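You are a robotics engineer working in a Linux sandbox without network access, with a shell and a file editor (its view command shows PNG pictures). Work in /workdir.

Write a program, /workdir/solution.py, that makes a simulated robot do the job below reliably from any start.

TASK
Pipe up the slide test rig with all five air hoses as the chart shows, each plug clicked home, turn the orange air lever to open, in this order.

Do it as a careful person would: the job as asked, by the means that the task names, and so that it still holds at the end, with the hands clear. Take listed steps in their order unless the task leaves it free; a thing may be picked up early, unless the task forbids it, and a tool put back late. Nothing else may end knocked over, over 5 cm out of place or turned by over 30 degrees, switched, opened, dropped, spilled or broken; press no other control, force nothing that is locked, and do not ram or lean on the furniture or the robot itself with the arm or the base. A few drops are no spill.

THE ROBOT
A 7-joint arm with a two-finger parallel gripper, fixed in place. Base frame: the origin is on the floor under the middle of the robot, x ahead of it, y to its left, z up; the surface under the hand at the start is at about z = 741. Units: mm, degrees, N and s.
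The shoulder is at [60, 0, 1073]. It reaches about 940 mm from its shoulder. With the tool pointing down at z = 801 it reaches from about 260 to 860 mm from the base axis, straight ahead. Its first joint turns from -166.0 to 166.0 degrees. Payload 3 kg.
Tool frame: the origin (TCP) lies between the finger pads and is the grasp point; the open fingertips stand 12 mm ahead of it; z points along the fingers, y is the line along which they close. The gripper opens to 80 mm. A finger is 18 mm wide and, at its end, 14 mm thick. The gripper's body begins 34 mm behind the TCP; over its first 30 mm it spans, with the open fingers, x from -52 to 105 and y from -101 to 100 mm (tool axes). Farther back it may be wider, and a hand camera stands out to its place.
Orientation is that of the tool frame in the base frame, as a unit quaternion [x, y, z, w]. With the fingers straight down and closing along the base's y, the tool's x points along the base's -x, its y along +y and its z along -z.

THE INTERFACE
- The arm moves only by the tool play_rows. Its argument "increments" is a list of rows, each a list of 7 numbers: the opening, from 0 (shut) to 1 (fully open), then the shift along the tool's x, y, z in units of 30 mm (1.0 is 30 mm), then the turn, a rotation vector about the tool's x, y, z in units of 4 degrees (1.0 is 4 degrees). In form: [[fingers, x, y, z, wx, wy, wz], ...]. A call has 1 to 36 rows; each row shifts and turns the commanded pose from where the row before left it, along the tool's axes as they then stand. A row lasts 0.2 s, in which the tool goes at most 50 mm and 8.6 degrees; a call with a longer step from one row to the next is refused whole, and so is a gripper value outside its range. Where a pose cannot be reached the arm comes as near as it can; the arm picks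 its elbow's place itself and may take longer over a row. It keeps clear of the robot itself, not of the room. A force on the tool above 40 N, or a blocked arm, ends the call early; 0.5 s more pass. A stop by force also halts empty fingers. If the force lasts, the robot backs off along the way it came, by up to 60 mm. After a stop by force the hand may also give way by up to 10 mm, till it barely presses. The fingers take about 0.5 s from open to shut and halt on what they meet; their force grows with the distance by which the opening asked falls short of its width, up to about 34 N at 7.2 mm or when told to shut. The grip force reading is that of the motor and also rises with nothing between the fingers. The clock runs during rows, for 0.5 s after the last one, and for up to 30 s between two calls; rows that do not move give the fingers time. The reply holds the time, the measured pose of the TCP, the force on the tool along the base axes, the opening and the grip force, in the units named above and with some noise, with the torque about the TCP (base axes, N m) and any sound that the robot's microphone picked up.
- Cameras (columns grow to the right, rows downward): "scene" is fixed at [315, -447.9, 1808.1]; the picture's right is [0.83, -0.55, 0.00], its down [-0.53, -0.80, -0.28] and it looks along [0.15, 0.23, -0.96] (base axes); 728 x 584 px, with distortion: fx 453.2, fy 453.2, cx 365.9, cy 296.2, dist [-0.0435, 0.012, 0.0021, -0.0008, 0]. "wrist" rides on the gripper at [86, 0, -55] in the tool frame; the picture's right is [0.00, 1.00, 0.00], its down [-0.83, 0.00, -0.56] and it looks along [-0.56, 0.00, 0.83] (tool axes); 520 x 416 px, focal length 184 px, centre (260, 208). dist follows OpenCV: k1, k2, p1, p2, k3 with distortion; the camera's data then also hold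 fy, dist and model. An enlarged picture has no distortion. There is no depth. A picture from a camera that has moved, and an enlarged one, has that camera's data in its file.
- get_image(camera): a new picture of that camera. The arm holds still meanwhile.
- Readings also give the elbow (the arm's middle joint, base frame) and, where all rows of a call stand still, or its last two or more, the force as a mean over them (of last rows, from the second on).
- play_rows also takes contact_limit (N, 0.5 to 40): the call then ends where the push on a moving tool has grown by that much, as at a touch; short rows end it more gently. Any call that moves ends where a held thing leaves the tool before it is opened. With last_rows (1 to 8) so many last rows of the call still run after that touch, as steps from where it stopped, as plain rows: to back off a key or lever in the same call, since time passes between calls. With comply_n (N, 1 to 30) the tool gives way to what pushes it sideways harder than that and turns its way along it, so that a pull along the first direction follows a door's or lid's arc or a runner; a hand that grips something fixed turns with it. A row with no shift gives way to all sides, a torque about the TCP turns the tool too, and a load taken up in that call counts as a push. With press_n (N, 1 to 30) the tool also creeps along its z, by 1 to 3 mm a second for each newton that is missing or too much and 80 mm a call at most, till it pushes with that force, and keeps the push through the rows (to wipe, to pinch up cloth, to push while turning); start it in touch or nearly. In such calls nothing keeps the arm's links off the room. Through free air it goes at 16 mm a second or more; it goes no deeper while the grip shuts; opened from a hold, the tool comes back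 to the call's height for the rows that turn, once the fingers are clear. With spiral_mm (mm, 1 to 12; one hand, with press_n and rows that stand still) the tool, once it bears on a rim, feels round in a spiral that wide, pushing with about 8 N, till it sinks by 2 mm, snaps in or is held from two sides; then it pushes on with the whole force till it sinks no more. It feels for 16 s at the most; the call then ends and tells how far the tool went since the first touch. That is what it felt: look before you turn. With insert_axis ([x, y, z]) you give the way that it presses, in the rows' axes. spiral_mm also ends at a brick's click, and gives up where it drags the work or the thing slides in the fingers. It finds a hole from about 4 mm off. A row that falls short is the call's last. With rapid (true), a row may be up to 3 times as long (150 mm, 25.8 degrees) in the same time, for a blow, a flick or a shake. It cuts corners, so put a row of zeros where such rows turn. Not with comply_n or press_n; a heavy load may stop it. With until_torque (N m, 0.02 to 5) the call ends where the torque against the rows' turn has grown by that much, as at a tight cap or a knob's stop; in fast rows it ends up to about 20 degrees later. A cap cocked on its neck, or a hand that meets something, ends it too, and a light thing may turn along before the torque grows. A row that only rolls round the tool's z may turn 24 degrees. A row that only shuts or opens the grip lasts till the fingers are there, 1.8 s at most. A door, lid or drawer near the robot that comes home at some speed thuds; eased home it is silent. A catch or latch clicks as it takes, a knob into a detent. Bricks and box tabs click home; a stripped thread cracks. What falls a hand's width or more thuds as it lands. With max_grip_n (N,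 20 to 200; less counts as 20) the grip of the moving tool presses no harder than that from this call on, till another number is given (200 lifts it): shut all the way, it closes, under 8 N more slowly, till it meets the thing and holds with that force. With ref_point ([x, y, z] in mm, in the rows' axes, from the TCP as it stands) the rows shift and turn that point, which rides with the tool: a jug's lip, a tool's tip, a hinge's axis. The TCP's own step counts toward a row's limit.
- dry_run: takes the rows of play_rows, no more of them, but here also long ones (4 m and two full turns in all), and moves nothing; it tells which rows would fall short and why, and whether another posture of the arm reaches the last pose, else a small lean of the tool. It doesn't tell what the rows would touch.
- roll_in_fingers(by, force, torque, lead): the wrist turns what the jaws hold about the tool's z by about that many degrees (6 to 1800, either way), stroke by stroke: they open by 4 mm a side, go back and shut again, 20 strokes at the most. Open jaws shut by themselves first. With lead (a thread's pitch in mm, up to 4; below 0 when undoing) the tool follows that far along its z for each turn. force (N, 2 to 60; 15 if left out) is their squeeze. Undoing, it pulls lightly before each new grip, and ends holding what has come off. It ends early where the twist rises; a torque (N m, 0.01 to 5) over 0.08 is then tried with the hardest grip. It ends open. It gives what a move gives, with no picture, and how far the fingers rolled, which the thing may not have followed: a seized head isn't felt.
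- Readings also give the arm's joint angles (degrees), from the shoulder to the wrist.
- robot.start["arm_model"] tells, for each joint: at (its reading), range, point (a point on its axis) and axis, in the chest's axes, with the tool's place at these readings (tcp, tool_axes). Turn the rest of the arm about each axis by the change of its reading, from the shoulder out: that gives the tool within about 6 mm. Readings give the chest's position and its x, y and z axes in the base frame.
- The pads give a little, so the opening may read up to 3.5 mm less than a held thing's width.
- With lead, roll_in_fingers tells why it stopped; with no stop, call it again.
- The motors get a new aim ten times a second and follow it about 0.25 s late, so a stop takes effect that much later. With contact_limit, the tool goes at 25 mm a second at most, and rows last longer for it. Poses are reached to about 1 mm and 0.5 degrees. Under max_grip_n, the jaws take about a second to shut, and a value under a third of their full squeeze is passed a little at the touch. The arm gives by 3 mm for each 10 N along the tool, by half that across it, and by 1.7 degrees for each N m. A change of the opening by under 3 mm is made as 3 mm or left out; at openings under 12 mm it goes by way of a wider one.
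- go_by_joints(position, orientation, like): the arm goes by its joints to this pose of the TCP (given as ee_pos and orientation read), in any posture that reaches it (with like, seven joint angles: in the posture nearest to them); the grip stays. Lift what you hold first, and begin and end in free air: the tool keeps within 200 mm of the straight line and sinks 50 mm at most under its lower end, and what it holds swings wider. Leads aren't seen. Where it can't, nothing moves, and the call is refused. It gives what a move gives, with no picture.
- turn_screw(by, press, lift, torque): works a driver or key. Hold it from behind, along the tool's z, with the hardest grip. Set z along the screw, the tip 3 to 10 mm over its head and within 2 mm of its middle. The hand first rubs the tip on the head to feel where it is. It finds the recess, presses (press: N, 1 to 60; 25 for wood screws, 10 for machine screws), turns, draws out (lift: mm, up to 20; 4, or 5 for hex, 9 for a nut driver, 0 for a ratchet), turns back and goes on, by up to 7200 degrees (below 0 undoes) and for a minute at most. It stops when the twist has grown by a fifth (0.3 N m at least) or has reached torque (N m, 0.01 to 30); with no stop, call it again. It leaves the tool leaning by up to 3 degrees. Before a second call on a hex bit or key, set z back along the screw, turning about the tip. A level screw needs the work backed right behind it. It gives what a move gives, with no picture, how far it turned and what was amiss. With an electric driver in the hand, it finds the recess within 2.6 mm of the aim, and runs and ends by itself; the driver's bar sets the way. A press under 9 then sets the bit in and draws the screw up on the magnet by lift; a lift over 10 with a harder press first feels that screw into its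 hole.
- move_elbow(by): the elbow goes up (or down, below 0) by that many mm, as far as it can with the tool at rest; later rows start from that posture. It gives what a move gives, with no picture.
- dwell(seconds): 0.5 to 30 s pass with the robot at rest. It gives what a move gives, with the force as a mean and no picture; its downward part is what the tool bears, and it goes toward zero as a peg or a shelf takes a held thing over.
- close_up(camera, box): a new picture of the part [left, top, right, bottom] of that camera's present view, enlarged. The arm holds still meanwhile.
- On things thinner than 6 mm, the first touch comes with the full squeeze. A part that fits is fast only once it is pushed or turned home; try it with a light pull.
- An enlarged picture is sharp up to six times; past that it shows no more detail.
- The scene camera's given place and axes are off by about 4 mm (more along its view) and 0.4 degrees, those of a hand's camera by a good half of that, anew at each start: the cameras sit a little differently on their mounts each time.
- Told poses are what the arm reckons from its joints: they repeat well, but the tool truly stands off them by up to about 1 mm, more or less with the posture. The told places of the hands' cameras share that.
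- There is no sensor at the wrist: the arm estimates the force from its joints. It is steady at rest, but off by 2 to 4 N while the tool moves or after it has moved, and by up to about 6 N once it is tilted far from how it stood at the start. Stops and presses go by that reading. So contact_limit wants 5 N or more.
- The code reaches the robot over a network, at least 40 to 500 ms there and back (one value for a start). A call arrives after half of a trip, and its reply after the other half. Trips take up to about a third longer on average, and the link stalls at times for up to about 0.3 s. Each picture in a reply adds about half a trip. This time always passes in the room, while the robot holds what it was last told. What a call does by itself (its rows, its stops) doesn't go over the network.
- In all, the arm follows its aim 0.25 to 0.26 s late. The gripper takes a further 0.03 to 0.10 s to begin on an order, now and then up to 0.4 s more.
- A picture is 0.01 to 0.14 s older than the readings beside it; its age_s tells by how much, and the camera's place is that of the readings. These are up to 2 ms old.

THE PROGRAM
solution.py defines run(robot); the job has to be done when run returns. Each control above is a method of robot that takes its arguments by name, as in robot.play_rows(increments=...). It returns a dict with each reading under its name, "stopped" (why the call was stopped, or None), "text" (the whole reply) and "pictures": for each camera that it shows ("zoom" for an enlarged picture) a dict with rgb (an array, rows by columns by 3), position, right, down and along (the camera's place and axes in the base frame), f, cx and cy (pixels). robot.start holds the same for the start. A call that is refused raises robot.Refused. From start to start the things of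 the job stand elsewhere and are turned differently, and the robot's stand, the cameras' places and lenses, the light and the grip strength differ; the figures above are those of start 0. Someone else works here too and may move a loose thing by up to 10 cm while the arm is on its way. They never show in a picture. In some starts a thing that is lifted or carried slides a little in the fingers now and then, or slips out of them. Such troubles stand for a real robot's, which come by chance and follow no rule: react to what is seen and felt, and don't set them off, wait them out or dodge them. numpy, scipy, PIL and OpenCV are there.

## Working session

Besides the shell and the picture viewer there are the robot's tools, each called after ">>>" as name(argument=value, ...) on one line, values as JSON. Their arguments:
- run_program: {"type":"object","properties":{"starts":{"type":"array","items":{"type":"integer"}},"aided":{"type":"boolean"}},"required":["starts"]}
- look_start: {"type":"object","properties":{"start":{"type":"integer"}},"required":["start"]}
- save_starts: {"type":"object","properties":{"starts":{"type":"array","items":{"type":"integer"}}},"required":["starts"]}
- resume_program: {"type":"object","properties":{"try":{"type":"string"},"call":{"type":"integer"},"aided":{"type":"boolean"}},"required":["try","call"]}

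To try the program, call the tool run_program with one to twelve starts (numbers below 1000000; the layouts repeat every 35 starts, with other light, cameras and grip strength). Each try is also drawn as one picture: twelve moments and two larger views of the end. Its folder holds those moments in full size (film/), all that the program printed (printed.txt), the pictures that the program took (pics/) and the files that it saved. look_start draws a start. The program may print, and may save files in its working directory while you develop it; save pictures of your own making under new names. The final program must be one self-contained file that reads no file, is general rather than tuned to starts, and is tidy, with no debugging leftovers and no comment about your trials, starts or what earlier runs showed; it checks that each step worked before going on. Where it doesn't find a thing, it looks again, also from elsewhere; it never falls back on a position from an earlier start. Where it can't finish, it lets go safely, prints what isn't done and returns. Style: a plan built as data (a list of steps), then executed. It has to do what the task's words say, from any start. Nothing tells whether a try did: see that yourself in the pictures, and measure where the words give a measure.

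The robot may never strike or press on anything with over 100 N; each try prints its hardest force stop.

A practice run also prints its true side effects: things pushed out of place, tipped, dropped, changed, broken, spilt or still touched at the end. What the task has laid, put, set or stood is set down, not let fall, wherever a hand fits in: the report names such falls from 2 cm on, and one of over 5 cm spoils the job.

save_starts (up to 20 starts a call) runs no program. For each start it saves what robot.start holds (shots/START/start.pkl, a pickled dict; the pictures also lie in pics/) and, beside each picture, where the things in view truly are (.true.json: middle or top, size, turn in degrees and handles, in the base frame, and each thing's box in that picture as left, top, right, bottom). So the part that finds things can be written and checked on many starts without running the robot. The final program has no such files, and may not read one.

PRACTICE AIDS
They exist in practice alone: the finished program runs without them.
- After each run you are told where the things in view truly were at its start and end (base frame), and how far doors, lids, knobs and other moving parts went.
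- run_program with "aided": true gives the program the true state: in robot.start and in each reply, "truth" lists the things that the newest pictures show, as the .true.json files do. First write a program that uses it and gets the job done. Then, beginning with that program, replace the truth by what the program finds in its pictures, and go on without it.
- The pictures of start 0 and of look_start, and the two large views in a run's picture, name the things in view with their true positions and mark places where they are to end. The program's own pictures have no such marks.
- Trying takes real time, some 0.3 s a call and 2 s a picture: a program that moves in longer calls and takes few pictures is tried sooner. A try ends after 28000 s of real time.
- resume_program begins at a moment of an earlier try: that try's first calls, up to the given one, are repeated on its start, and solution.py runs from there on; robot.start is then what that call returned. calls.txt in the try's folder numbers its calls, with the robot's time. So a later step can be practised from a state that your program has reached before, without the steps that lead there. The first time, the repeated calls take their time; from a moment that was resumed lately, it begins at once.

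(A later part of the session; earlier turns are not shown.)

```bash
cd /workdir; cat src/b_vision.py
```

```text
# ------------------------------------------------------------------ vision

def ramp(values, low, high):
    return np.clip((values - low) / (high - low), 0.0, 1.0)


def lookup(image, pixels):
    """Interpolated values of an image at (column, row) places; 0 outside."""
    return ndimage.map_coordinates(image, [pixels[..., 1], pixels[..., 0]], order=1)


class Camera:
    """Where a picture was taken from; `mount` corrects the camera's told place."""

    def __init__(self, picture, frame, mount=np.zeros(6)):
        told = np.array([picture[key] for key in ("right", "down", "along")], float)
        self.eye = frame.from_base(np.array(picture["position"]) + mount[:3] @ told)
        self.axes = Rotation.from_rotvec(mount[3:], degrees=True).as_matrix() @ told @ frame.axes
        self.focal = picture["f"]
        self.centre = np.array([picture["cx"], picture["cy"]]) - 0.5
        self.distortion = picture.get("dist")

    def project(self, points):
        local = (points - self.eye) @ self.axes.T
        flat = local[..., :2] / np.maximum(local[..., 2:], 1.0)
        if self.distortion is not None:
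            radius = np.minimum((flat ** 2).sum(axis=-1, keepdims=True), 1.5)
            flat = flat * (1 + self.distortion[0] * radius + self.distortion[1] * radius ** 2)
        return flat * self.focal + self.centre

    def cast(self, points, z):
        """Where the lines of sight through these points meet the level z."""
        rays = points - self.eye
        return (self.eye + rays * (z - self.eye[2]) / rays[..., 2:])[..., :2]


class View(Camera):
    """A picture, with maps of how much each pixel looks like each material."""

    def __init__(self, picture, frame, mount=np.zeros(6)):
        super().__init__(picture, frame, mount)
        self.picture = picture
        red, green, blue = cv2.split(cv2.GaussianBlur(picture["rgb"].astype(np.float32), (0, 0), 0.7))
        top = np.maximum(np.maximum(red, green), blue) + 10.0
        low = np.minimum(np.minimum(red, green), blue) + 10.0
        self.light = np.log(top)
        self.maps = {"blue": ramp((blue - np.maximum(red, green)) / top, 0.10, 0.38),
                     "red": ramp((red - np.maximum(green, blue)) / top, 0.25, 0.55),
                     "yellow": ramp((np.minimum(red, green) - blue) / top, 0.30, 0.58),
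                     "orange": ramp(np.minimum((red - green) / top, (red - blue) / top - 0.25), 0.15, 0.3),
                     "green": ramp((green - np.maximum(red, blue)) / top, 0.06, 0.16),
                     "grey": ramp(low / top, 0.50, 0.68),
                     "seen": np.ones_like(top)}
        self.maps["black"] = ramp(self.light - np.median(self.light), -0.25, -0.65)

    def sample(self, name, points):
        return lookup(self.maps[name], self.project(points))


def thick_strands(view, grid, pose, width):
    """Which points of a grid of 1 mm about the fingers lie within a hose.

    The rig has coloured parts too, so only what is seen against a finger or the table counts.
    """
    points = pose[:3] + grid @ tool_axes(*pose[3:]).T
    outward, back = np.abs(grid[..., 1]) - width / 2, -grid[..., 2]
    on_finger = (outward > np.where(back > 12, back - 4, 0)) & (outward < np.maximum(back + 7, 11))
    plain = on_finger | (view.cast(points, TABLE_Z)[..., 0] < 0)
    tint = sum(view.sample(colour, points) for colour in HOSE_LENGTH)
    return ndimage.binary_erosion(tint > 0.45, np.ones((3, 3))) & plain


def longest_span(mask):
    """The length of the longest patch in a mask, across small gaps."""
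    labels = ndimage.label(ndimage.binary_dilation(mask), np.ones((3, 3)))[0] * mask
    return max(length(np.ptp(np.argwhere(labels == label), axis=0)) for label in np.unique(labels[mask]))


def find_mat(view):
    """The rig's frame, roughly, from the green mat in a view given in the base frame."""
    cell = 6.0
    grid = mesh(np.arange(-400, 1250, cell), np.arange(-1050, 1050, cell))
    green = view.sample("green", at_height(grid, TABLE_Z))
    best = (0.0, None)
    for yaw in np.arange(-90.0, 90.0, 3.0):
        local = mesh(*[np.arange(-80, 81) * cell] * 2) @ Frame(yaw=yaw).axes[:2, :2]
        beyond = (np.abs(local) - MAT_HALF).max(axis=-1)
        kernel = (beyond < 0) - 2.0 * ((beyond > 10) & (beyond < 40))
        fit = cv2.filter2D(green, -1, kernel.astype(np.float32), borderType=cv2.BORDER_CONSTANT)
        if fit.max() > best[0]:
            best = (fit.max(), [*grid[np.unravel_index(fit.argmax(), fit.shape)], yaw])
    if best[0] * cell ** 2 < 0.35 * 4 * MAT_HALF.prod():
        return None
    steps = np.linspace(-0.97, 0.97, 24)
    rim = np.vstack([lattice([-1, 1], steps), lattice(steps[::2], [-1, 1])])
    outward = np.trunc(rim)

    def contrast(rows):
        total = 0.0
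        for offset in (-8.0, -2.0, 2.0, 8.0):
            a, u = (rim * MAT_HALF + offset * outward).T
            points = (rows[:, None, :2] + a[:, None] * unit(rows[:, None, 2])
                      + u[:, None] * unit(rows[:, None, 2] + 90))
            total = total - np.sign(offset) * view.sample("green", at_height(points, TABLE_Z)).mean(axis=1)
        return total

    (x, y, yaw), _ = maximise(contrast, best[1], [8, 8, 1.5])
    if unit(yaw) @ [x, y] < 0:
        yaw += 180.0
    return Frame(x, y, wrap(yaw)).moved(*-MAT_CENTRE, 0.0)


def bore_contrast(view, places):
    """How much darker a bore at each place would be than its rim, all the way round."""
    circle = np.insert(unit(np.arange(0, 360, 22.5)), 0, 0.0, axis=1)
    rim, edge, core = (lookup(view.light, view.project(places[..., None, :] + radius * circle))
                       for radius in (3.65, 2.75, 1.2))
    step = rim - (2 * edge + core) / 3
    return step.mean(axis=-1) - 0.5 * step.std(axis=-1)


def find_port_row(view):
    """The shift along a and u that brings the valve block's five ports to where they are seen."""
    shifts = lattice(np.arange(-30, 30, 1.0), np.arange(-22, 22, 0.7), [0])
    row = lattice([0], [PORTS[port] for port in VALVE_PORTS], [PORT_Z])
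    contrast = np.clip(bore_contrast(view, shifts[:, None] + row), -0.2, 0.6).mean(axis=1)
    return shifts[contrast.argmax(), :2] if contrast.max() > 0.2 else None


def find_bore(view, port, within):
    """The place on the rig's face where the bore of a port is seen, or None."""
    steps = np.arange(-within, within + 0.1, 0.5)
    places = lattice([0], PORTS[port] + steps, PORT_Z + steps)
    start = places[bore_contrast(view, places).argmax()]
    place, contrast = maximise(lambda rows: bore_contrast(view, rows), start, [0, 0.3, 0.3], 4, 80)
    return place if contrast > 0.15 else None


def adjust(frame, mount, sightings):
    """The rig's frame and the camera's mount that best fit (picture, port, pixel) sightings."""
    def misfit(values):
        trial = frame.moved(*values[:4])
        errors = [(Camera(picture, trial, values[4:]).project(port_place(port)) - pixel)
                  * 1000.0 / picture["f"] for picture, port, pixel in sightings]
        return np.concatenate([*errors, [trial.origin[2] / 1.5], values[4:7] / 2.5, values[7:] / 0.3])

    fit = optimize.least_squares(misfit, np.r_[0, 0, 0, 0, mount], loss="soft_l1", x_scale="jac")
    return frame.moved(*fit.x[:4]), fit.x[4:], np.median(np.abs(fit.fun))


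def plug_points(view, poses, points):
    """Places on plugs from rows of (distance toward the tip, radius, angle from the side in view)."""
    centre, axis = poses[:, None, :3], plug_axis(poses)[:, None]
    side = np.cross(axis, view.eye - centre)
    side /= length(side)[..., None]
    near, across = (points[:, 1:2] * unit(points[:, 2])).T
    return centre + points[:, :1] * axis + near[:, None] * np.cross(side, axis) + across[:, None] * side


PLUG_PARTS = {"body": lattice([-12, -7, -2, 3], [6.5], [-55, -20, 20, 55]),
              "flank": lattice([-12, -7, -2, 3], [8.5], [-90, 90]),
              "sleeve": lattice([8, 11.5], [6.5], [-45, -15, 15, 45]),
              "boot": lattice([-21, -19], [3.3], [-30, 0, 30]),
              "hose": lattice([-28, -26], [2.2], [0])}


def plug_likeness(view, colour, poses):
    """How well plugs at these poses match the picture, from 0 to 1."""
    def share(name, part):
        return view.sample(name, plug_points(view, poses, PLUG_PARTS[part])).mean(axis=1)

    body = share(colour, "body")
    sleeve = (share("grey", "sleeve") + 1 - share(colour, "sleeve") - share("green", "sleeve")) / 2
    boot = (share("black", "boot") + 1 - share(colour, "boot")) / 2
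    outline = (share(colour, "hose") + 1 - share(colour, "flank")) / 2
    return (body ** 2 * np.prod(0.2 + 0.8 * np.clip([sleeve, boot, outline], 0, 1), axis=0)) ** 0.4


def plug_outline(view, pose, held):
    """Points just inside and just outside the visible outline of a plug's coloured body."""
    to_eye = view.eye - pose[:3]
    along = to_eye @ plug_axis(pose)
    aside = np.sqrt(max(to_eye @ to_eye - along ** 2, 7.0 ** 2))
    gap = max(0.3, 2.0 * length(to_eye) / view.focal)
    lengthwise = np.array([gap * length(to_eye) / aside, 0, 0])
    radial = np.array([0, gap, 0])
    arc = np.linspace(-55, 55, 9)
    grazing = np.degrees(np.arccos(6.5 / aside))
    parts = [(lattice([5.5], [6.35], arc), lengthwise),
             (lattice([-13.8] if held else np.linspace(-13, 4, 6), [6.35], [-grazing, grazing]), radial)]
    if along < -1.2 * aside:
        flanks = np.arange(90, 141, 7.0)
        parts += [(lattice([-14], [6.33], np.r_[flanks, -flanks]), radial),
                  (lattice([-15], [4.2], np.linspace(-90, 90, 9)), -radial)]
    else:
        parts += [(lattice([-15], [5.0 if along < -15 else 6.0], arc), -lengthwise)]
    return (np.vstack([points - step for points, step in parts]),
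            np.vstack([points + step for points, step in parts]))


def fit_plug(view, colour, pose, spread, held=False):
    """The pose near the given one whose outline fits best, and how sharp that fit is (0 to 1)."""
    inner, outer = plug_outline(view, pose, held)
    start, spread = np.array(pose, float), np.array(spread, float)
    scale = view.focal / length(view.eye - pose[:3])
    for blur, share in ((0.5 * spread[:3].max() * scale, 1.0), (1.2, 0.4)):
        image = cv2.GaussianBlur(view.maps[colour], (0, 0), blur)

        def contrast(poses):
            inside, outside = (lookup(image, view.project(plug_points(view, poses, points)))
                               for points in (inner, outer))
            stray = (((poses - start) / np.maximum(spread, 1e-3)) ** 2).sum(axis=1)
            return (inside - outside).mean(axis=1) - 0.002 * stray / blur

        pose, sharpness = maximise(contrast, pose, spread * share, 10)
    return pose, sharpness


class Sheet:
    """A view laid flat on the table, one cell to the millimetre."""

    def __init__(self, view, low, high):
        self.view, self.low = view, np.array(low, float)
        points = at_height(mesh(np.arange(low[0], high[0]), np.arange(low[1], high[1])), HOSE_Z)
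        pixels = view.project(points).astype(np.float32)
        self.maps = {name: cv2.remap(view.maps[name], pixels, None, cv2.INTER_LINEAR)
                     for name in (*HOSE_LENGTH, "seen")}

    def other_than(self, colour):
        return sum(self.maps[name] for name in HOSE_LENGTH if name != colour)

    def cells(self, points):
        return (points - self.low)[..., ::-1]

    def read(self, image, points):
        return lookup(image, self.cells(points))

    def draw(self, image, points, width, value):
        line = np.round(self.cells(points) * 8).astype(np.int32)
        cv2.polylines(image, [line], False, value, int(width), shift=3)


def find_plugs(sheet, colour):
    """The poses of the plugs of one colour that lie on the table."""
    view, tint, plugs = sheet.view, sheet.maps[colour].copy(), []
    for _ in range(16):
        bulk = cv2.GaussianBlur(tint, (0, 0), 4.5)
        if bulk.max() < 0.55:
            break
        peak = np.unravel_index(bulk.argmax(), bulk.shape) + sheet.low
        trials = lattice(peak[0] + np.arange(-6, 7, 3), peak[1] + np.arange(-6, 7, 3),
                         [PLUG_Z], np.arange(-180, 180, 15), [0])
        trials[:, :2] += 5.0 * unit(trials[:, 3])
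        pose, likeness = maximise(lambda poses: plug_likeness(view, colour, poses),
                                  trials[plug_likeness(view, colour, trials).argmax()], [1.5, 1.5, 0, 8, 0], 4, 120)
        if likeness > 0.7 and pose[0] < -8 and all(length(pose[:2] - other[:2]) > 10 for other in plugs):
            plugs.append(fit_plug(view, colour, pose, [1, 1, 0, 3, 0])[0])
            sheet.draw(tint, pose[:2] + np.array([[-11.0], [1.0]]) * unit(pose[3]), 13, 0.0)
        else:
            sheet.draw(tint, np.array([peak, peak]), 12, 0.0)
    return plugs


TRACE_STEP = 4.0


def trace_hose(sheet, colour, start, heading, goals=(), taken=(), limit=np.inf):
    """Follow a hose from a plug's boot by a beam search, off the paths that other hoses have `taken`.

    `goals` are the (place, heading) of the other boots. Gives the cheapest path to each goal
    that is reached, as {index: (cost, path)}, and under None the part that is clearly seen.
    """
    own = cv2.GaussianBlur(sheet.maps[colour], (0, 0), 1.2)
    others = sheet.other_than(colour)
    bodies = [(place + np.array([[12.0], [32.0]]) * unit(toward), 15) for place, toward in goals]
    for line, width in bodies + [(path, 6) for path in taken]:
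        sheet.draw(own, line, width, 0.0)
        sheet.draw(others, line, width, 1.0)
    toll = np.minimum(1.0 - np.minimum(own / 0.85, 1.0), 1.0 - 0.45 * np.minimum(others, 1.0))
    turns = np.array([-36, -22, -12, -5, 0, 5, 12, 22, 36.0])
    paths, headings, costs, doubled = np.array([[start]]), np.array([heading]), np.zeros(1), np.zeros(1)
    results = {None: (0.0, paths[0])}
    full, step = HOSE_LENGTH[colour], TRACE_STEP
    for count in range(1, int(min(1.2 * full, limit) / step)):
        parent = np.repeat(np.arange(len(paths)), len(turns))
        turn = np.tile(turns, len(paths))
        headings = headings[parent] + turn
        tips = paths[parent, -1] + step * unit(headings)
        costs = costs[parent] + 1.0 - sheet.read(1.0 - toll, tips) + 1.6 * (turn / 36) ** 2
        order = np.argsort(costs)
        keys = np.round(at_height(tips / 2.5, headings / 20))[order] @ [1e6, 1e3, 1]
        keep = order[np.sort(np.unique(keys, return_index=True)[1])[:240]]
        paths = np.concatenate([paths[parent[keep]], tips[keep, None]], axis=1)
        on_itself = length(paths[:, :-5] - paths[:, -1:]).min(axis=1, initial=np.inf) < 3.5
        doubled = (doubled[parent[keep]] + 1) * on_itself
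        headings, costs = headings[keep], costs[keep] + 0.9 * (doubled > 4)
        if count * step < full and costs[0] - 0.5 * count < results[None][0]:
            results[None] = (costs[0] - 0.5 * count, paths[0])
        for index, (place, toward) in enumerate(goals):
            arrived = (length(paths[:, -1] - place) < 5) & (np.abs(wrap(headings - toward)) < 60)
            if arrived.any() and count * step > 0.5 * full:
                cost = costs[arrived.argmax()] + max(0.1 * (count * step - full), 0.18 * (full - count * step))
                if cost < results.get(index, (0.45 * full / step,))[0]:
                    results[index] = (cost, paths[arrived.argmax()])
    return results


@dataclass(eq=False)
class End:
    """One plug of a hose, and the port that it sits in, if any."""
    pose: np.ndarray
    port: str = None
    seen: bool = True

    @property
    def hangs(self):
        """Whether the hose is lost from sight at the table's edge."""
        return not self.seen and self.point(-PLUG_HALF)[0] < TABLE_EDGE + 10

    def point(self, along):
        return self.pose[:3] + along * plug_axis(self.pose)


@dataclass(eq=False)
class Hose:
    """`path` runs from the first end's boot to the last one's; `whole` if it was seen all the way.

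    `covered` marks the nodes of the path that another strand lies across; its ends stand for the plugs.
    """
    colour: str
    ends: list
    path: np.ndarray
    whole: bool
    covered: np.ndarray = None

    @property
    def arcs(self):
        return np.r_[0, np.cumsum(length(np.diff(self.path, axis=0)))]

    def mate(self, end):
        return self.ends[end is self.ends[0]]

    def node(self, end):
        return 0 if end is self.ends[0] else len(self.path) - 1

    def slack(self, end):
        """The length of hose from this end to each node."""
        return np.abs(self.arcs - self.arcs[self.node(end)])

    def least_slack(self, end):
        """The same, allowing that the trace may have changed strands where the hose meets itself."""
        slack = self.slack(end)
        nearest = np.where(length(self.path[:, None] - self.path) < 14, slack, np.inf).min(axis=1)
        return (nearest + np.abs(slack[:, None] - slack)).min(axis=1)

    def leaving(self, end):
        return self.path if end is self.ends[0] else self.path[::-1]


def locate(hose, node, survey, views):
    """Where a node of a hose is in space: near the survey's line of sight, where the near views see it too."""
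    stretch = at_height(hose.path[node - 2:node + 3], HOSE_Z)
    trials = lattice(np.arange(-5, 5.1, 0.8), np.arange(-5, 5.1, 0.8), np.arange(-2, 70, 1.5))
    heights = HOSE_Z + trials[:, 2:]
    points = at_height(survey.cast(stretch, heights[..., None]) + trials[:, None, :2], heights)
    match = 1.0
    for view in views:
        blur = 1.5 * view.focal / length(view.eye - stretch[2])
        match = match * lookup(cv2.GaussianBlur(view.maps[hose.colour], (0, 0), blur), view.project(points))
    match = match.mean(axis=1)
    best = (match - 0.012 * length(trials[:, :2]) - 0.002 * trials[:, 2]).argmax()
    if match[best] < 0.3:
        raise Setback(f"the {hose.colour} hose is no longer where it was")
    return points[best, 2]


def stretch_about(sheet, colour, place, heading, reach):
    """The path of a hose on both sides of a place on it, and that place's number in the path."""
    back, onward = (trace_hose(sheet, colour, place, heading + turn, limit=reach)[None][1] for turn in (180, 0))
    return np.vstack([back[::-1], onward[1:]]), len(back) - 1


def hidden_end(path):
    """The plug that has to lie where this path is lost from sight."""
    heading = bearing(path[-1] - path[max(len(path) - 4, 0)])
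    return End(np.r_[path[-1] + PLUG_HALF * unit(heading), PLUG_Z, heading, 0], seen=False)


def find_bare_hose(sheet, colour, known):
    """A hose that is none of the `known` ones and whose plugs are both hidden, in a list; or an empty list."""
    rest = sheet.maps[colour].copy()
    for hose in known:
        sheet.draw(rest, hose.path, 16, 0.0)
    labels, count = ndimage.label(rest > 0.6)
    areas = np.bincount(labels.ravel(), minlength=2)[1:]
    if not count or areas.max() < 300:
        return []
    places = np.argwhere(labels == areas.argmax() + 1) + sheet.low
    place = places[length(places - places.mean(axis=0)).argmin()]
    headings = np.arange(0, 180, 10)
    along = sheet.read(rest, place + np.arange(-10, 11, 2)[:, None, None] * unit(headings)).sum(axis=0)
    path, _ = stretch_about(sheet, colour, place, headings[along.argmax()], HOSE_LENGTH[colour])
    return [Hose(colour, [hidden_end(path[::-1]), hidden_end(path)], path, False)]


def seated_pose(port):
    return np.array([SEATED_A, PORTS[port], PORT_Z, 0.0, 0.0])


def find_in_port(view, port):
    """The pose of a plug of the port's colour that sticks in it, or None."""
    colour = PORT_COLOURS[port]
    trials = seated_pose(port) + lattice(np.arange(-10, 3, 2), [-1.5, 0, 1.5], [0], [0], [0])
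    likeness = view.sample(colour, plug_points(view, trials, PLUG_PARTS["body"])).mean(axis=1)
    likeness += plug_likeness(view, colour, trials)
    if likeness.max() < 1.3:
        return None
    pose, sharpness = fit_plug(view, colour, trials[likeness.argmax()], [1.5, 1, 0, 1, 0])
    return pose if sharpness > 0.25 else None


def is_seen_home(view, port):
    pose = find_in_port(view, port)
    return pose is not None and pose[0] > SEATED_A - 2.2


def splice(first, second, full):
    """Join two traces from opposite ends where they best make a hose of this length. Gives the misfit and the path."""
    gaps = length(first[:, None] - second)
    spans = TRACE_STEP * np.add.outer(np.arange(len(first)), np.arange(len(second))) + gaps
    misfits = gaps + 0.3 * np.abs(spans - full)
    here, there = np.unravel_index(misfits.argmin(), misfits.shape)
    return misfits[here, there], np.vstack([first[:here + 1], second[there::-1]])


def pair_ends(sheet, colour, ends, known, count):
    """The hoses, `count` at the most, that these plugs belong to, beside those that are `known` already."""
    taken = [hose.path for hose in known if hose.whole]
    boots = [sheet.view.cast(end.point(-PLUG_HALF - 1), HOSE_Z) for end in ends]
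    goals = [(boot, end.pose[3]) for boot, end in zip(boots, ends)]
    traces = [trace_hose(sheet, colour, boot, heading + 180, goals, taken) for boot, heading in goals]
    links = [(False, cost, index, other, path) for index, trace in enumerate(traces)
             for other, (cost, path) in trace.items() if other not in (None, index)]
    for index, other in itertools.combinations(range(len(ends)), 2):
        misfit, path = splice(traces[index][None][1], traces[other][None][1], HOSE_LENGTH[colour])
        links.append((True, misfit, index, other, path))
    hoses, free = [], set(range(len(ends)))
    for spliced, cost, index, other, path in sorted(links, key=lambda link: link[:2]):
        if {index, other} <= free and (not spliced or cost < 60 or len(hoses) + len(free) > count):
            free -= {index, other}
            hoses.append(Hose(colour, [ends[index], ends[other]], path, not spliced))
    for index in free:
        path = traces[index][None][1]
        hoses.append(Hose(colour, [ends[index], hidden_end(path)], path, False))
    return hoses


class Scene:
    """The plugs and hoses in one view of the table; `plugged` gives the poses of the plugs in ports."""

    def __init__(self, view, low, high, plugged):
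        self.sheet = Sheet(view, low, high)
        self.ends = {}
        for colour in HOSE_LENGTH:
            ends = [End(pose, port) for port, pose in plugged.items() if PORT_COLOURS[port] == colour]
            taken = [view.cast(end.pose[:3], PLUG_Z) for end in ends]
            self.ends[colour] = ends + [End(pose) for pose in find_plugs(self.sheet, colour)
                                        if all(length(pose[:2] - place) > 14 for place in taken)]

    def hoses(self, colour, joined):
        """The hoses of one colour; `joined` holds the pairs of ports that a hose is known to join."""
        ends, hoses = self.ends[colour], []
        count = sum(hose[0] == colour for hose in CHART)
        for ports in joined:
            pair = [end for end in ends if end.port in ports]
            if len(pair) == 2:
                hoses += pair_ends(self.sheet, colour, pair, hoses, 1)
                ends = [end for end in ends if end not in pair]
        hoses += pair_ends(self.sheet, colour, ends, hoses, count - len(hoses))
        if len(hoses) < count:
            hoses += find_bare_hose(self.sheet, colour, hoses)
        foreign = cv2.dilate(self.sheet.other_than(colour) - 2 * self.sheet.maps[colour], np.ones((3, 3)))
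        for hose in hoses:
            hose.covered = self.sheet.read(foreign, hose.path) > 0.3
            spots = np.repeat(hose.path[:, None], 3, axis=1)
            spots[[0, -1]] = [[end.point(along)[:2] for along in (-20, -12, -4)] for end in hose.ends]
            for other in hoses:
                touching = length(spots[:, None] - other.path[:, None]).min(axis=2) < 5
                if other is hose:
                    touching &= np.abs(hose.arcs[:, None] - hose.arcs) > 40
                hose.covered |= touching.any(axis=1)
        return hoses

    def clutter(self, colour, own_path, own_ends=()):
        """A map of what lies on the table, but for the given part of a hose; plugs weigh more."""
        sheet = self.sheet
        own = sheet.maps[colour].copy()
        sheet.draw(own, own_path, 9, 0.0)
        for end in own_ends:
            sheet.draw(own, np.array([end.point(-17)[:2], end.point(5)[:2]]), 19, 0.0)
        image = np.minimum(own + sheet.other_than(colour), 1.0)
        for end in itertools.chain(*self.ends.values()):
            if end.port is None and end not in own_ends:
                sheet.draw(image, np.array([end.point(-20)[:2], end.point(20)[:2]]), 5, 3.0)
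                sheet.draw(image, np.array([end.point(-10)[:2], end.point(9)[:2]]), 12, 3.0)
        return image
```

```bash
cd /workdir; cat src/c_arm.py; cat src/z_dev.py
```

```text
# --------------------------------------------------------------------- arm

class Joints:
    """The arm's kinematics, to tell which poses it takes with its elbow up."""

    def __init__(self, start):
        model, chest = start["arm_model"], np.array(start["chest position"])
        self.at, self.range = np.array(model["at"]), np.array(model["range"])
        self.points, self.tcp = np.array(model["point"]) + chest, np.array(model["tcp"]) + chest
        self.axes = np.array(model["axis"]) / length(np.array(model["axis"]))[:, None]
        self.tool = np.array(model["tool_axes"]).T

    def forward(self, angles):
        """The tool's place and axes, and their Jacobian."""
        turns = Rotation.from_rotvec(self.axes * (angles - self.at)[:, None], degrees=True).as_matrix()
        turn, shift, axes, points = np.eye(3), np.zeros(3), [], []
        for axis, point, step in zip(self.axes, self.points, turns):
            axes.append(turn @ axis)
            points.append(turn @ point + shift)
            shift, turn = shift + turn @ (point - step @ point), turn @ step
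        place, axes = turn @ self.tcp + shift, np.array(axes)
        return place, turn @ self.tool, np.vstack([np.cross(axes, place - points).T, 200 * axes.T])

    def solve(self, place, yaw, tilt):
        """Joint angles, with the arm in one upright plane, that come nearest to a base-frame pose.

        Gives None if the pose is out of reach, or if its sideways lean would wring the wrist.
        """
        azimuth = bearing(place - self.points[0])
        outward, sideways = tilt * unit(yaw - azimuth)
        axes = tool_axes(azimuth, outward)
        angles = np.array([azimuth, 25, 0, 120, 0, 35, 0])
        for _ in range(25):
            now, turned, jacobian = self.forward(angles)
            error = np.r_[place - now, 200 * Rotation.from_matrix(axes @ turned.T).as_rotvec()]
            if length(error) < 3.0:
                angles[6] += azimuth - yaw
                spare = np.minimum(angles - self.range[:, 0], self.range[:, 1] - angles)
                wring = np.degrees(np.arctan2(abs(sideways), max(angles[5], 6.0)))
                return angles if spare.min() > 8 and wring < min(55, spare[6] + 15) else None
            jacobian[:, [2, 4]] = 0.0
            change = jacobian.T @ np.linalg.solve(jacobian @ jacobian.T + 100 * np.eye(6), error)
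            angles = angles + np.clip(np.degrees(change), -20, 20)
        return None


class Arm:
    """Moves the tool and takes pictures, in the rig's frame."""

    def __init__(self, robot):
        self.robot = robot
        self.joints = Joints(robot.start)
        self.frame, self.mount = Frame(), np.zeros(6)
        self.reading = robot.start
        self.opening = robot.start["grip_width"]
        self.aim = np.zeros(5)
        self.sounds = ""

    def call(self, control, **arguments):
        try:
            reply = getattr(self.robot, control)(**arguments)
        except self.robot.Refused as refusal:
            raise Setback(f"{control} was refused: {refusal}") from refusal
        self.sounds += "".join(line for line in reply["text"].splitlines() if line.startswith("heard"))
        if "ee_pos" in reply:
            self.reading = reply
        return reply

    def heard(self, sound):
        """How often this sound came since the last time of asking."""
        count = self.sounds.count(sound)
        self.sounds = self.sounds.replace(sound, "")
        return count

    @property
    def width(self):
        return self.reading["grip_width"]

    @property
    def force(self):
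        return np.array(self.reading["contact_force"]) @ self.frame.axes

    @property
    def pose(self):
        axes = self.frame.axes.T @ Rotation.from_quat(self.reading["orientation"]).as_matrix()
        yaw = self.aim[3] + wrap(bearing(-axes[:, 0]) - self.aim[3])
        return np.r_[self.frame.from_base(self.reading["ee_pos"]), yaw, -np.degrees(np.arcsin(axes[2, 0]))]

    def in_base(self, pose):
        return self.frame.to_base(pose[:3]), self.frame.axes @ tool_axes(*pose[3:])

    def posture(self, pose):
        return self.joints.solve(self.frame.to_base(pose[:3]), pose[3] + self.frame.yaw, pose[4])

    def rows(self, poses, pace, loaded=False):
        """Rows through the poses, at `pace` mm a row (one number, or one for each pose).

        With `loaded` they go on from the last aim, which a load keeps the tool away from.
        """
        if loaded:
            before, (place, axes) = self.aim, self.in_base(self.aim)
        else:
            before, place = self.pose, np.array(self.reading["ee_pos"])
            axes = Rotation.from_quat(self.reading["orientation"]).as_matrix()
        rows = []
        for pose, step in zip(np.array(poses, float), np.broadcast_to(pace, len(poses))):
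            change = pose - before
            count = int(np.ceil(max(length(change[:3]) / step, length(change[3:]) / 8, 1)))
            for index in range(1, count + 1):
                next_place, next_axes = self.in_base(before + change * index / count)
                turn = Rotation.from_matrix(axes.T @ next_axes).as_rotvec(degrees=True)
                shift = axes.T @ (next_place - place)
                rows.append([self.opening / 80, *(shift / 30).tolist(), *(turn / 4).tolist()])
                place, axes = next_place, next_axes
            before = pose
        return rows

    def can_follow(self, *poses):
        return "fall short" not in self.call("dry_run", increments=self.rows(poses, 60)[:36])["text"]

    def move(self, *poses, pace=48.0, opening=None, rest=0, loaded=False, **limits):
        """Go through the poses and rest for so many rows. Gives False if the arm was stopped."""
        self.opening = self.opening if opening is None else float(opening)
        rows = self.rows(poses, pace, loaded) + [[self.opening / 80] + [0] * 6] * rest
        self.aim = np.array(poses[-1], float) if poses else self.aim
        for first in range(0, len(rows), 36):
            if self.call("play_rows", increments=rows[first:first + 36], **limits)["stopped"]:
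                self.aim = self.pose
                return False
        return True

    def travel(self, *poses, **options):
        """Move through free air, and make sure of having arrived."""
        self.move(*poses, **options)
        miss = self.pose - poses[-1]
        if length(miss[:3]) > 5 or length(miss[3:]) > 4:
            raise Setback(f"the arm did not arrive ({self.reading['stopped']})")

    def swing(self, pose):
        """Go to a pose high above the bench by the joints, ending with the elbow up."""
        place, axes = self.in_base(pose)
        like = self.posture(pose)
        posture = {} if like is None else {"like": like.tolist()}
        self.call("go_by_joints", position=place.tolist(),
                  orientation=Rotation.from_matrix(axes).as_quat().tolist(), **posture)
        self.aim = np.array(pose, float)

    def rock(self):
        """Lean the tool 64 degrees to one side, then to the other, and come back."""
        leans = [2] * 8 + [0] * 2 + [-2] * 16 + [0] * 2 + [2] * 8
        self.call("play_rows", increments=[[self.opening / 80, 0, 0, 0, lean, 0, 0] for lean in leans])

    def grip(self, opening):
        return self.move(opening=opening, rest=1)

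    def view(self, picture):
        return View(picture, self.frame, self.mount)

    def picture(self, camera):
        return self.call("get_image", camera=camera)["pictures"][camera]

    def zoom(self, box):
        return self.call("close_up", camera="wrist", box=[int(side) for side in box])["pictures"]["zoom"]

    def look_at(self, points):
        """An enlarged view from the hand of the part of its picture that holds these points."""
        wrist = self.robot.start["pictures"]["wrist"]
        rows, columns = wrist["rgb"].shape[:2]
        pose = self.pose
        axes = tool_axes(*pose[3:])
        local = ((points - pose[:3]) @ axes - CAMERA_PLACE) @ CAMERA_AXES.T
        pixels = local[:, :2] / local[:, 2:] * wrist["f"] + [wrist["cx"], wrist["cy"]]
        size = np.array([columns, rows])
        half = size / 2 * np.clip((np.ptp(pixels, axis=0) / size).max(), 1 / 6, 1)
        middle = np.clip((pixels.min(axis=0) + pixels.max(axis=0)) / 2, half, size - half)
        return self.view(self.zoom([*(middle - half), *(middle + half)]))

    def look_wide(self):
        """Two enlarged halves of the hand's picture, joined."""
        left, right = self.zoom([10, 45, 260, 245]), self.zoom([260, 45, 510, 245])
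        return self.view({**left, "rgb": np.hstack([left["rgb"], right["rgb"]])})




# ===== development only =====
import pickle as _pickle, time as _time, functools as _ft, traceback as _tb
np.set_printoptions(precision=1, suppress=True, linewidth=220)
_LOG = []
_ST = {'t': 0.0, 'n': 0, 'truth': None}
_TXT = []
_print = print
def _say(*a):
    _TXT.append(' '.join(map(str, (f"[{_ST['t']:.0f}s c{len(_LOG)}]", *a))))
    if _ST.get('echo'): _print(_TXT[-1])
def print(*a): _say('!!', *a)
class _Rec:
    def __init__(s, r): s._r = r; s.start = r.start; s.Refused = r.Refused
    def __getattr__(s, name):
        def f(**kw):
            rep = getattr(s._r, name)(**kw)
            _ST['t'] = rep.get('time', _ST['t']); _ST['n'] += len(rep.get('pictures') or {})
            if rep.get('truth'): _ST['truth'] = rep['truth']
            c = dict(rep); c['pictures'] = {k: {**p, 'rgb': None} for k, p in (rep.get('pictures') or {}).items()}
            _LOG.append((name, kw, c))
            heard = [l for l in rep['text'].splitlines() if l.startswith('heard')]
            if rep['stopped'] or (heard and heard != ['heard: snap']): _say('   ', name, str(rep['stopped'])[:70], heard, 'F', rep.get('contact_force'))
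            return rep
        return f
def _wrap(cls, name, before=None, after=None):
    g = getattr(cls, name)
    @_ft.wraps(g)
    def f(self, *a, **k):
        if before: before(self, *a, **k)
        r = g(self, *a, **k)
        if after: after(self, r, *a, **k)
        return r
    setattr(cls, name, f)
def _flat(view, low, high):
    P = at_height(mesh(np.arange(low[0], high[0]), np.arange(low[1], high[1])), HOSE_Z)
    return cv2.remap(view.picture['rgb'], view.project(P).astype('f4'), None, cv2.INTER_LINEAR)
_SV = []
def _after_survey(self, r, *a, **k):
    sc = self.scene; _ST['fitter'] = self; _ST['survey_truth'] = _ST['truth']
    im = _flat(sc.sheet.view, TABLE_LOW, (25, TABLE_HIGH[1]))
    for c, es in sc.ends.items():
        for e in es:
            p = sc.sheet.view.cast(np.array([e.point(22), e.point(36)]), HOSE_Z)
            sc.sheet.draw(im, p, 2, (0, 255, 255) if e.port else (255, 0, 255))
    _SV.append([im, f"{len(_SV)} c{len(_LOG)}"])
    _say(f'survey {len(_SV)-1}', ' '.join(f"{c[0]}:" + ','.join((f"{e.port}({e.pose[0]:.0f})" + ('' if e.port in self.home else '?')) if e.port else f"({e.pose[0]:.0f} {e.pose[1]:.0f} {e.pose[3]:.0f})" for e in es) for c, es in sc.ends.items()))
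_wrap(Fitter, 'survey', after=_after_survey)
def _after_pick(self, h, *a):
    self.scene.sheet.draw(_SV[-1][0], h.path, 1, (255, 255, 255))
    for p in h.path[h.covered]: self.scene.sheet.draw(_SV[-1][0], p + 5 * unit(np.arange(0, 361, 45)), 1, (255, 0, 255))
    _say('hose not whole' if not h.whole else 'hose length', round(h.arcs[-1] - HOSE_LENGTH[h.colour]), [e.seen for e in h.ends])
_wrap(Fitter, 'pick_hose', after=_after_pick)
def _b_plug(self, hose, end, grasp, port, *a):
    _say('PLUG', hose.colour, port, end.pose[[0, 1, 3]], f'cost {grasp.cost:.1f}', grasp.pose, f'lag {grasp.lag} wind {a[0]:.0f}')
    _SV[-1][1] += ' plug ' + port
    self.scene.sheet.draw(_SV[-1][0], end.pose[:2] + 26 * unit(np.arange(0, 361, 20)), 1, (255, 255, 255))
_wrap(Fitter, 'plug_in', before=_b_plug)
_wrap(Fitter, 'tug', before=lambda self, h, *a: _say('TUG', h.colour, [e.pose[[0, 1, 3]] for e in a[0]]))
def _b_down(self, pose, *a, **k):
    _say('  set down', pose); _SV[-1][1] += ' down'
    self.scene.sheet.draw(_SV[-1][0], np.array([self.arm.pose[:2], pose[:2]]), 2, (255, 128, 255))
_wrap(Fitter, 'set_down', before=_b_down)
_wrap(Fitter, 'take', after=lambda self, g, o, **k: _say(f'  took cost {g.cost:.1f} lag {g.lag:.0f}', g.pose, f'open {g.opening:.0f} dz {self.arm.pose[2]-g.pose[2]:.1f} w', self.arm.width, 'j', np.array(self.arm.reading['joint angles']).round()))
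_wrap(Fitter, 'sight', after=lambda self, r, port, e: _say('!! no sight') if r[0] is None else _say('  sight', r[0].plug(self.arm.pose) - np.r_[self.arm.pose[:4], 0], f'tilt {self.arm.pose[4]:.0f}', 'bore', r[1][1:] - [PORTS[port], PORT_Z], 'w', self.arm.width))
def _after_move(self, r, *poses, **k):
    if k.get('pace') in (2.5, (10, 2.5)): _ST.setdefault('push', []).append(f"{poses[-1][0]-_ST['home'][0]:.0f}:" + str(np.r_[(self.pose - _ST['home'])[[0, 2]], self.force[[0, 2]]]))
_wrap(Arm, 'move', after=_after_move)
_wrap(Fitter, 'push', before=lambda self, h: _ST.update(home=h, push=[]), after=lambda self, r, h: _say('  push', r, *_ST['push']))
_wrap(Fitter, 'measure_ports', after=lambda self, r: _say('frame', self.arm.frame.origin, round(self.arm.frame.yaw, 2), 'mount', self.arm.mount))
_wrap(Fitter, 'lay_ready', before=lambda self, *a: _say('  LAY READY'))
_wrap(Fitter, 'still_home', after=lambda self, r, *a: _say('  still home?', *a, r))
_wrap(Fitter, 'shed', before=lambda self, s: _say('  shed', s, self.arm.pose))
_wrap(Fitter, 'stray_end', after=lambda self, r, *a: r and _say('STRAY', r[1].port))
_wrap(Fitter, 'draw_out', before=lambda self, p: _say('DRAW OUT', p))
_wrap(Fitter, 'lever_angle', after=lambda self, r, a: _say('lever', r))
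_wrap(Arm, 'can_follow', after=lambda self, r, *p: r or _say('  dry run fails', p[-1]))
_wrap(Arm, 'swing', before=lambda self, p: _say('  swing', self.reading['joint angles']))
_locate = locate
def locate(hose, node, *a):
    s = _locate(hose, node, *a); _say('  strand', s[:2] - hose.path[node], f'h {s[2] - HOSE_Z:.0f}'); return s
_run = run
def run(robot):
    t0 = _time.time()
    try:
        _run(_Rec(robot))
    except Exception:
        print(_tb.format_exc()[-1500:])
    _say('END real', round(_time.time() - t0), 'cpu', round(_time.process_time()))
    verdict = ''
    if _ST['truth'] and _ST.get('fitter'):
        fr = _ST['fitter'].arm.frame; got = []
        things = _ST.get('survey_truth') or []
        plugs = [x for x in things if 'plug' in x['name']]
        for x in plugs:
            p = fr.from_base(x['centre']); port = min(PORTS, key=lambda k: abs(PORTS[k] - p[1]))
            got.append((x['name'].split()[0], port if abs(PORTS[port] - p[1]) < 4 and p[0] > -15.5 and p[2] > 775 else '?'))
        pairs = sorted((a[0], *sorted((a[1], b[1]))) for a, b in zip(got[::2], got[1::2]))
        verdict = 'PAIRS OK' if pairs == sorted((c, *sorted(ps)) for c, *ps in CHART) else f'PAIRS {pairs}'
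    _print(verdict, _TXT[-2][:150].replace('All five hoses are plugged in and the air lever is open.', 'done'), '| surveys', len(_SV), 'tugs', sum('TUG' in l for l in _TXT), 'setbacks', sum('!!' in l for l in _TXT) - 1, 'pops', sum('pop' in l for l in _TXT), 'lay', sum('LAY' in l for l in _TXT), 'hang', sum('hangs' in l for l in _TXT), 'stray', sum('STRAY' in l for l in _TXT))
    if type(robot).__name__ == 'Replay': return
    open('log.txt', 'w').write('\n'.join(_TXT) + '\n')
    _pickle.dump(({k: v for k, v in robot.start.items() if k != 'pictures'}, _LOG), open('log.pkl', 'wb'))
    ims = []
    for im, label in _SV:
        im = cv2.resize(im[::-1, ::-1], None, fx=0.62, fy=0.62, interpolation=cv2.INTER_AREA)
        cv2.putText(im, label, (5, im.shape[0] - 6), 0, 0.55, (0, 0, 255), 2); ims.append(im)
    if ims:
        ims += [ims[0] * 0] * (-len(ims) % 3)
        cv2.imwrite('surveys.png', np.vstack([np.hstack(ims[k:k + 3]) for k in range(0, len(ims), 3)])[:, :, ::-1])
_wrap(Fitter, 'tip_hand', before=lambda self: _say('TIP HAND'))
_wrap(Fitter, 'haul_in', before=lambda self, h, e: _say('HAUL', h.colour, e.pose[[0, 1, 3]]))
```

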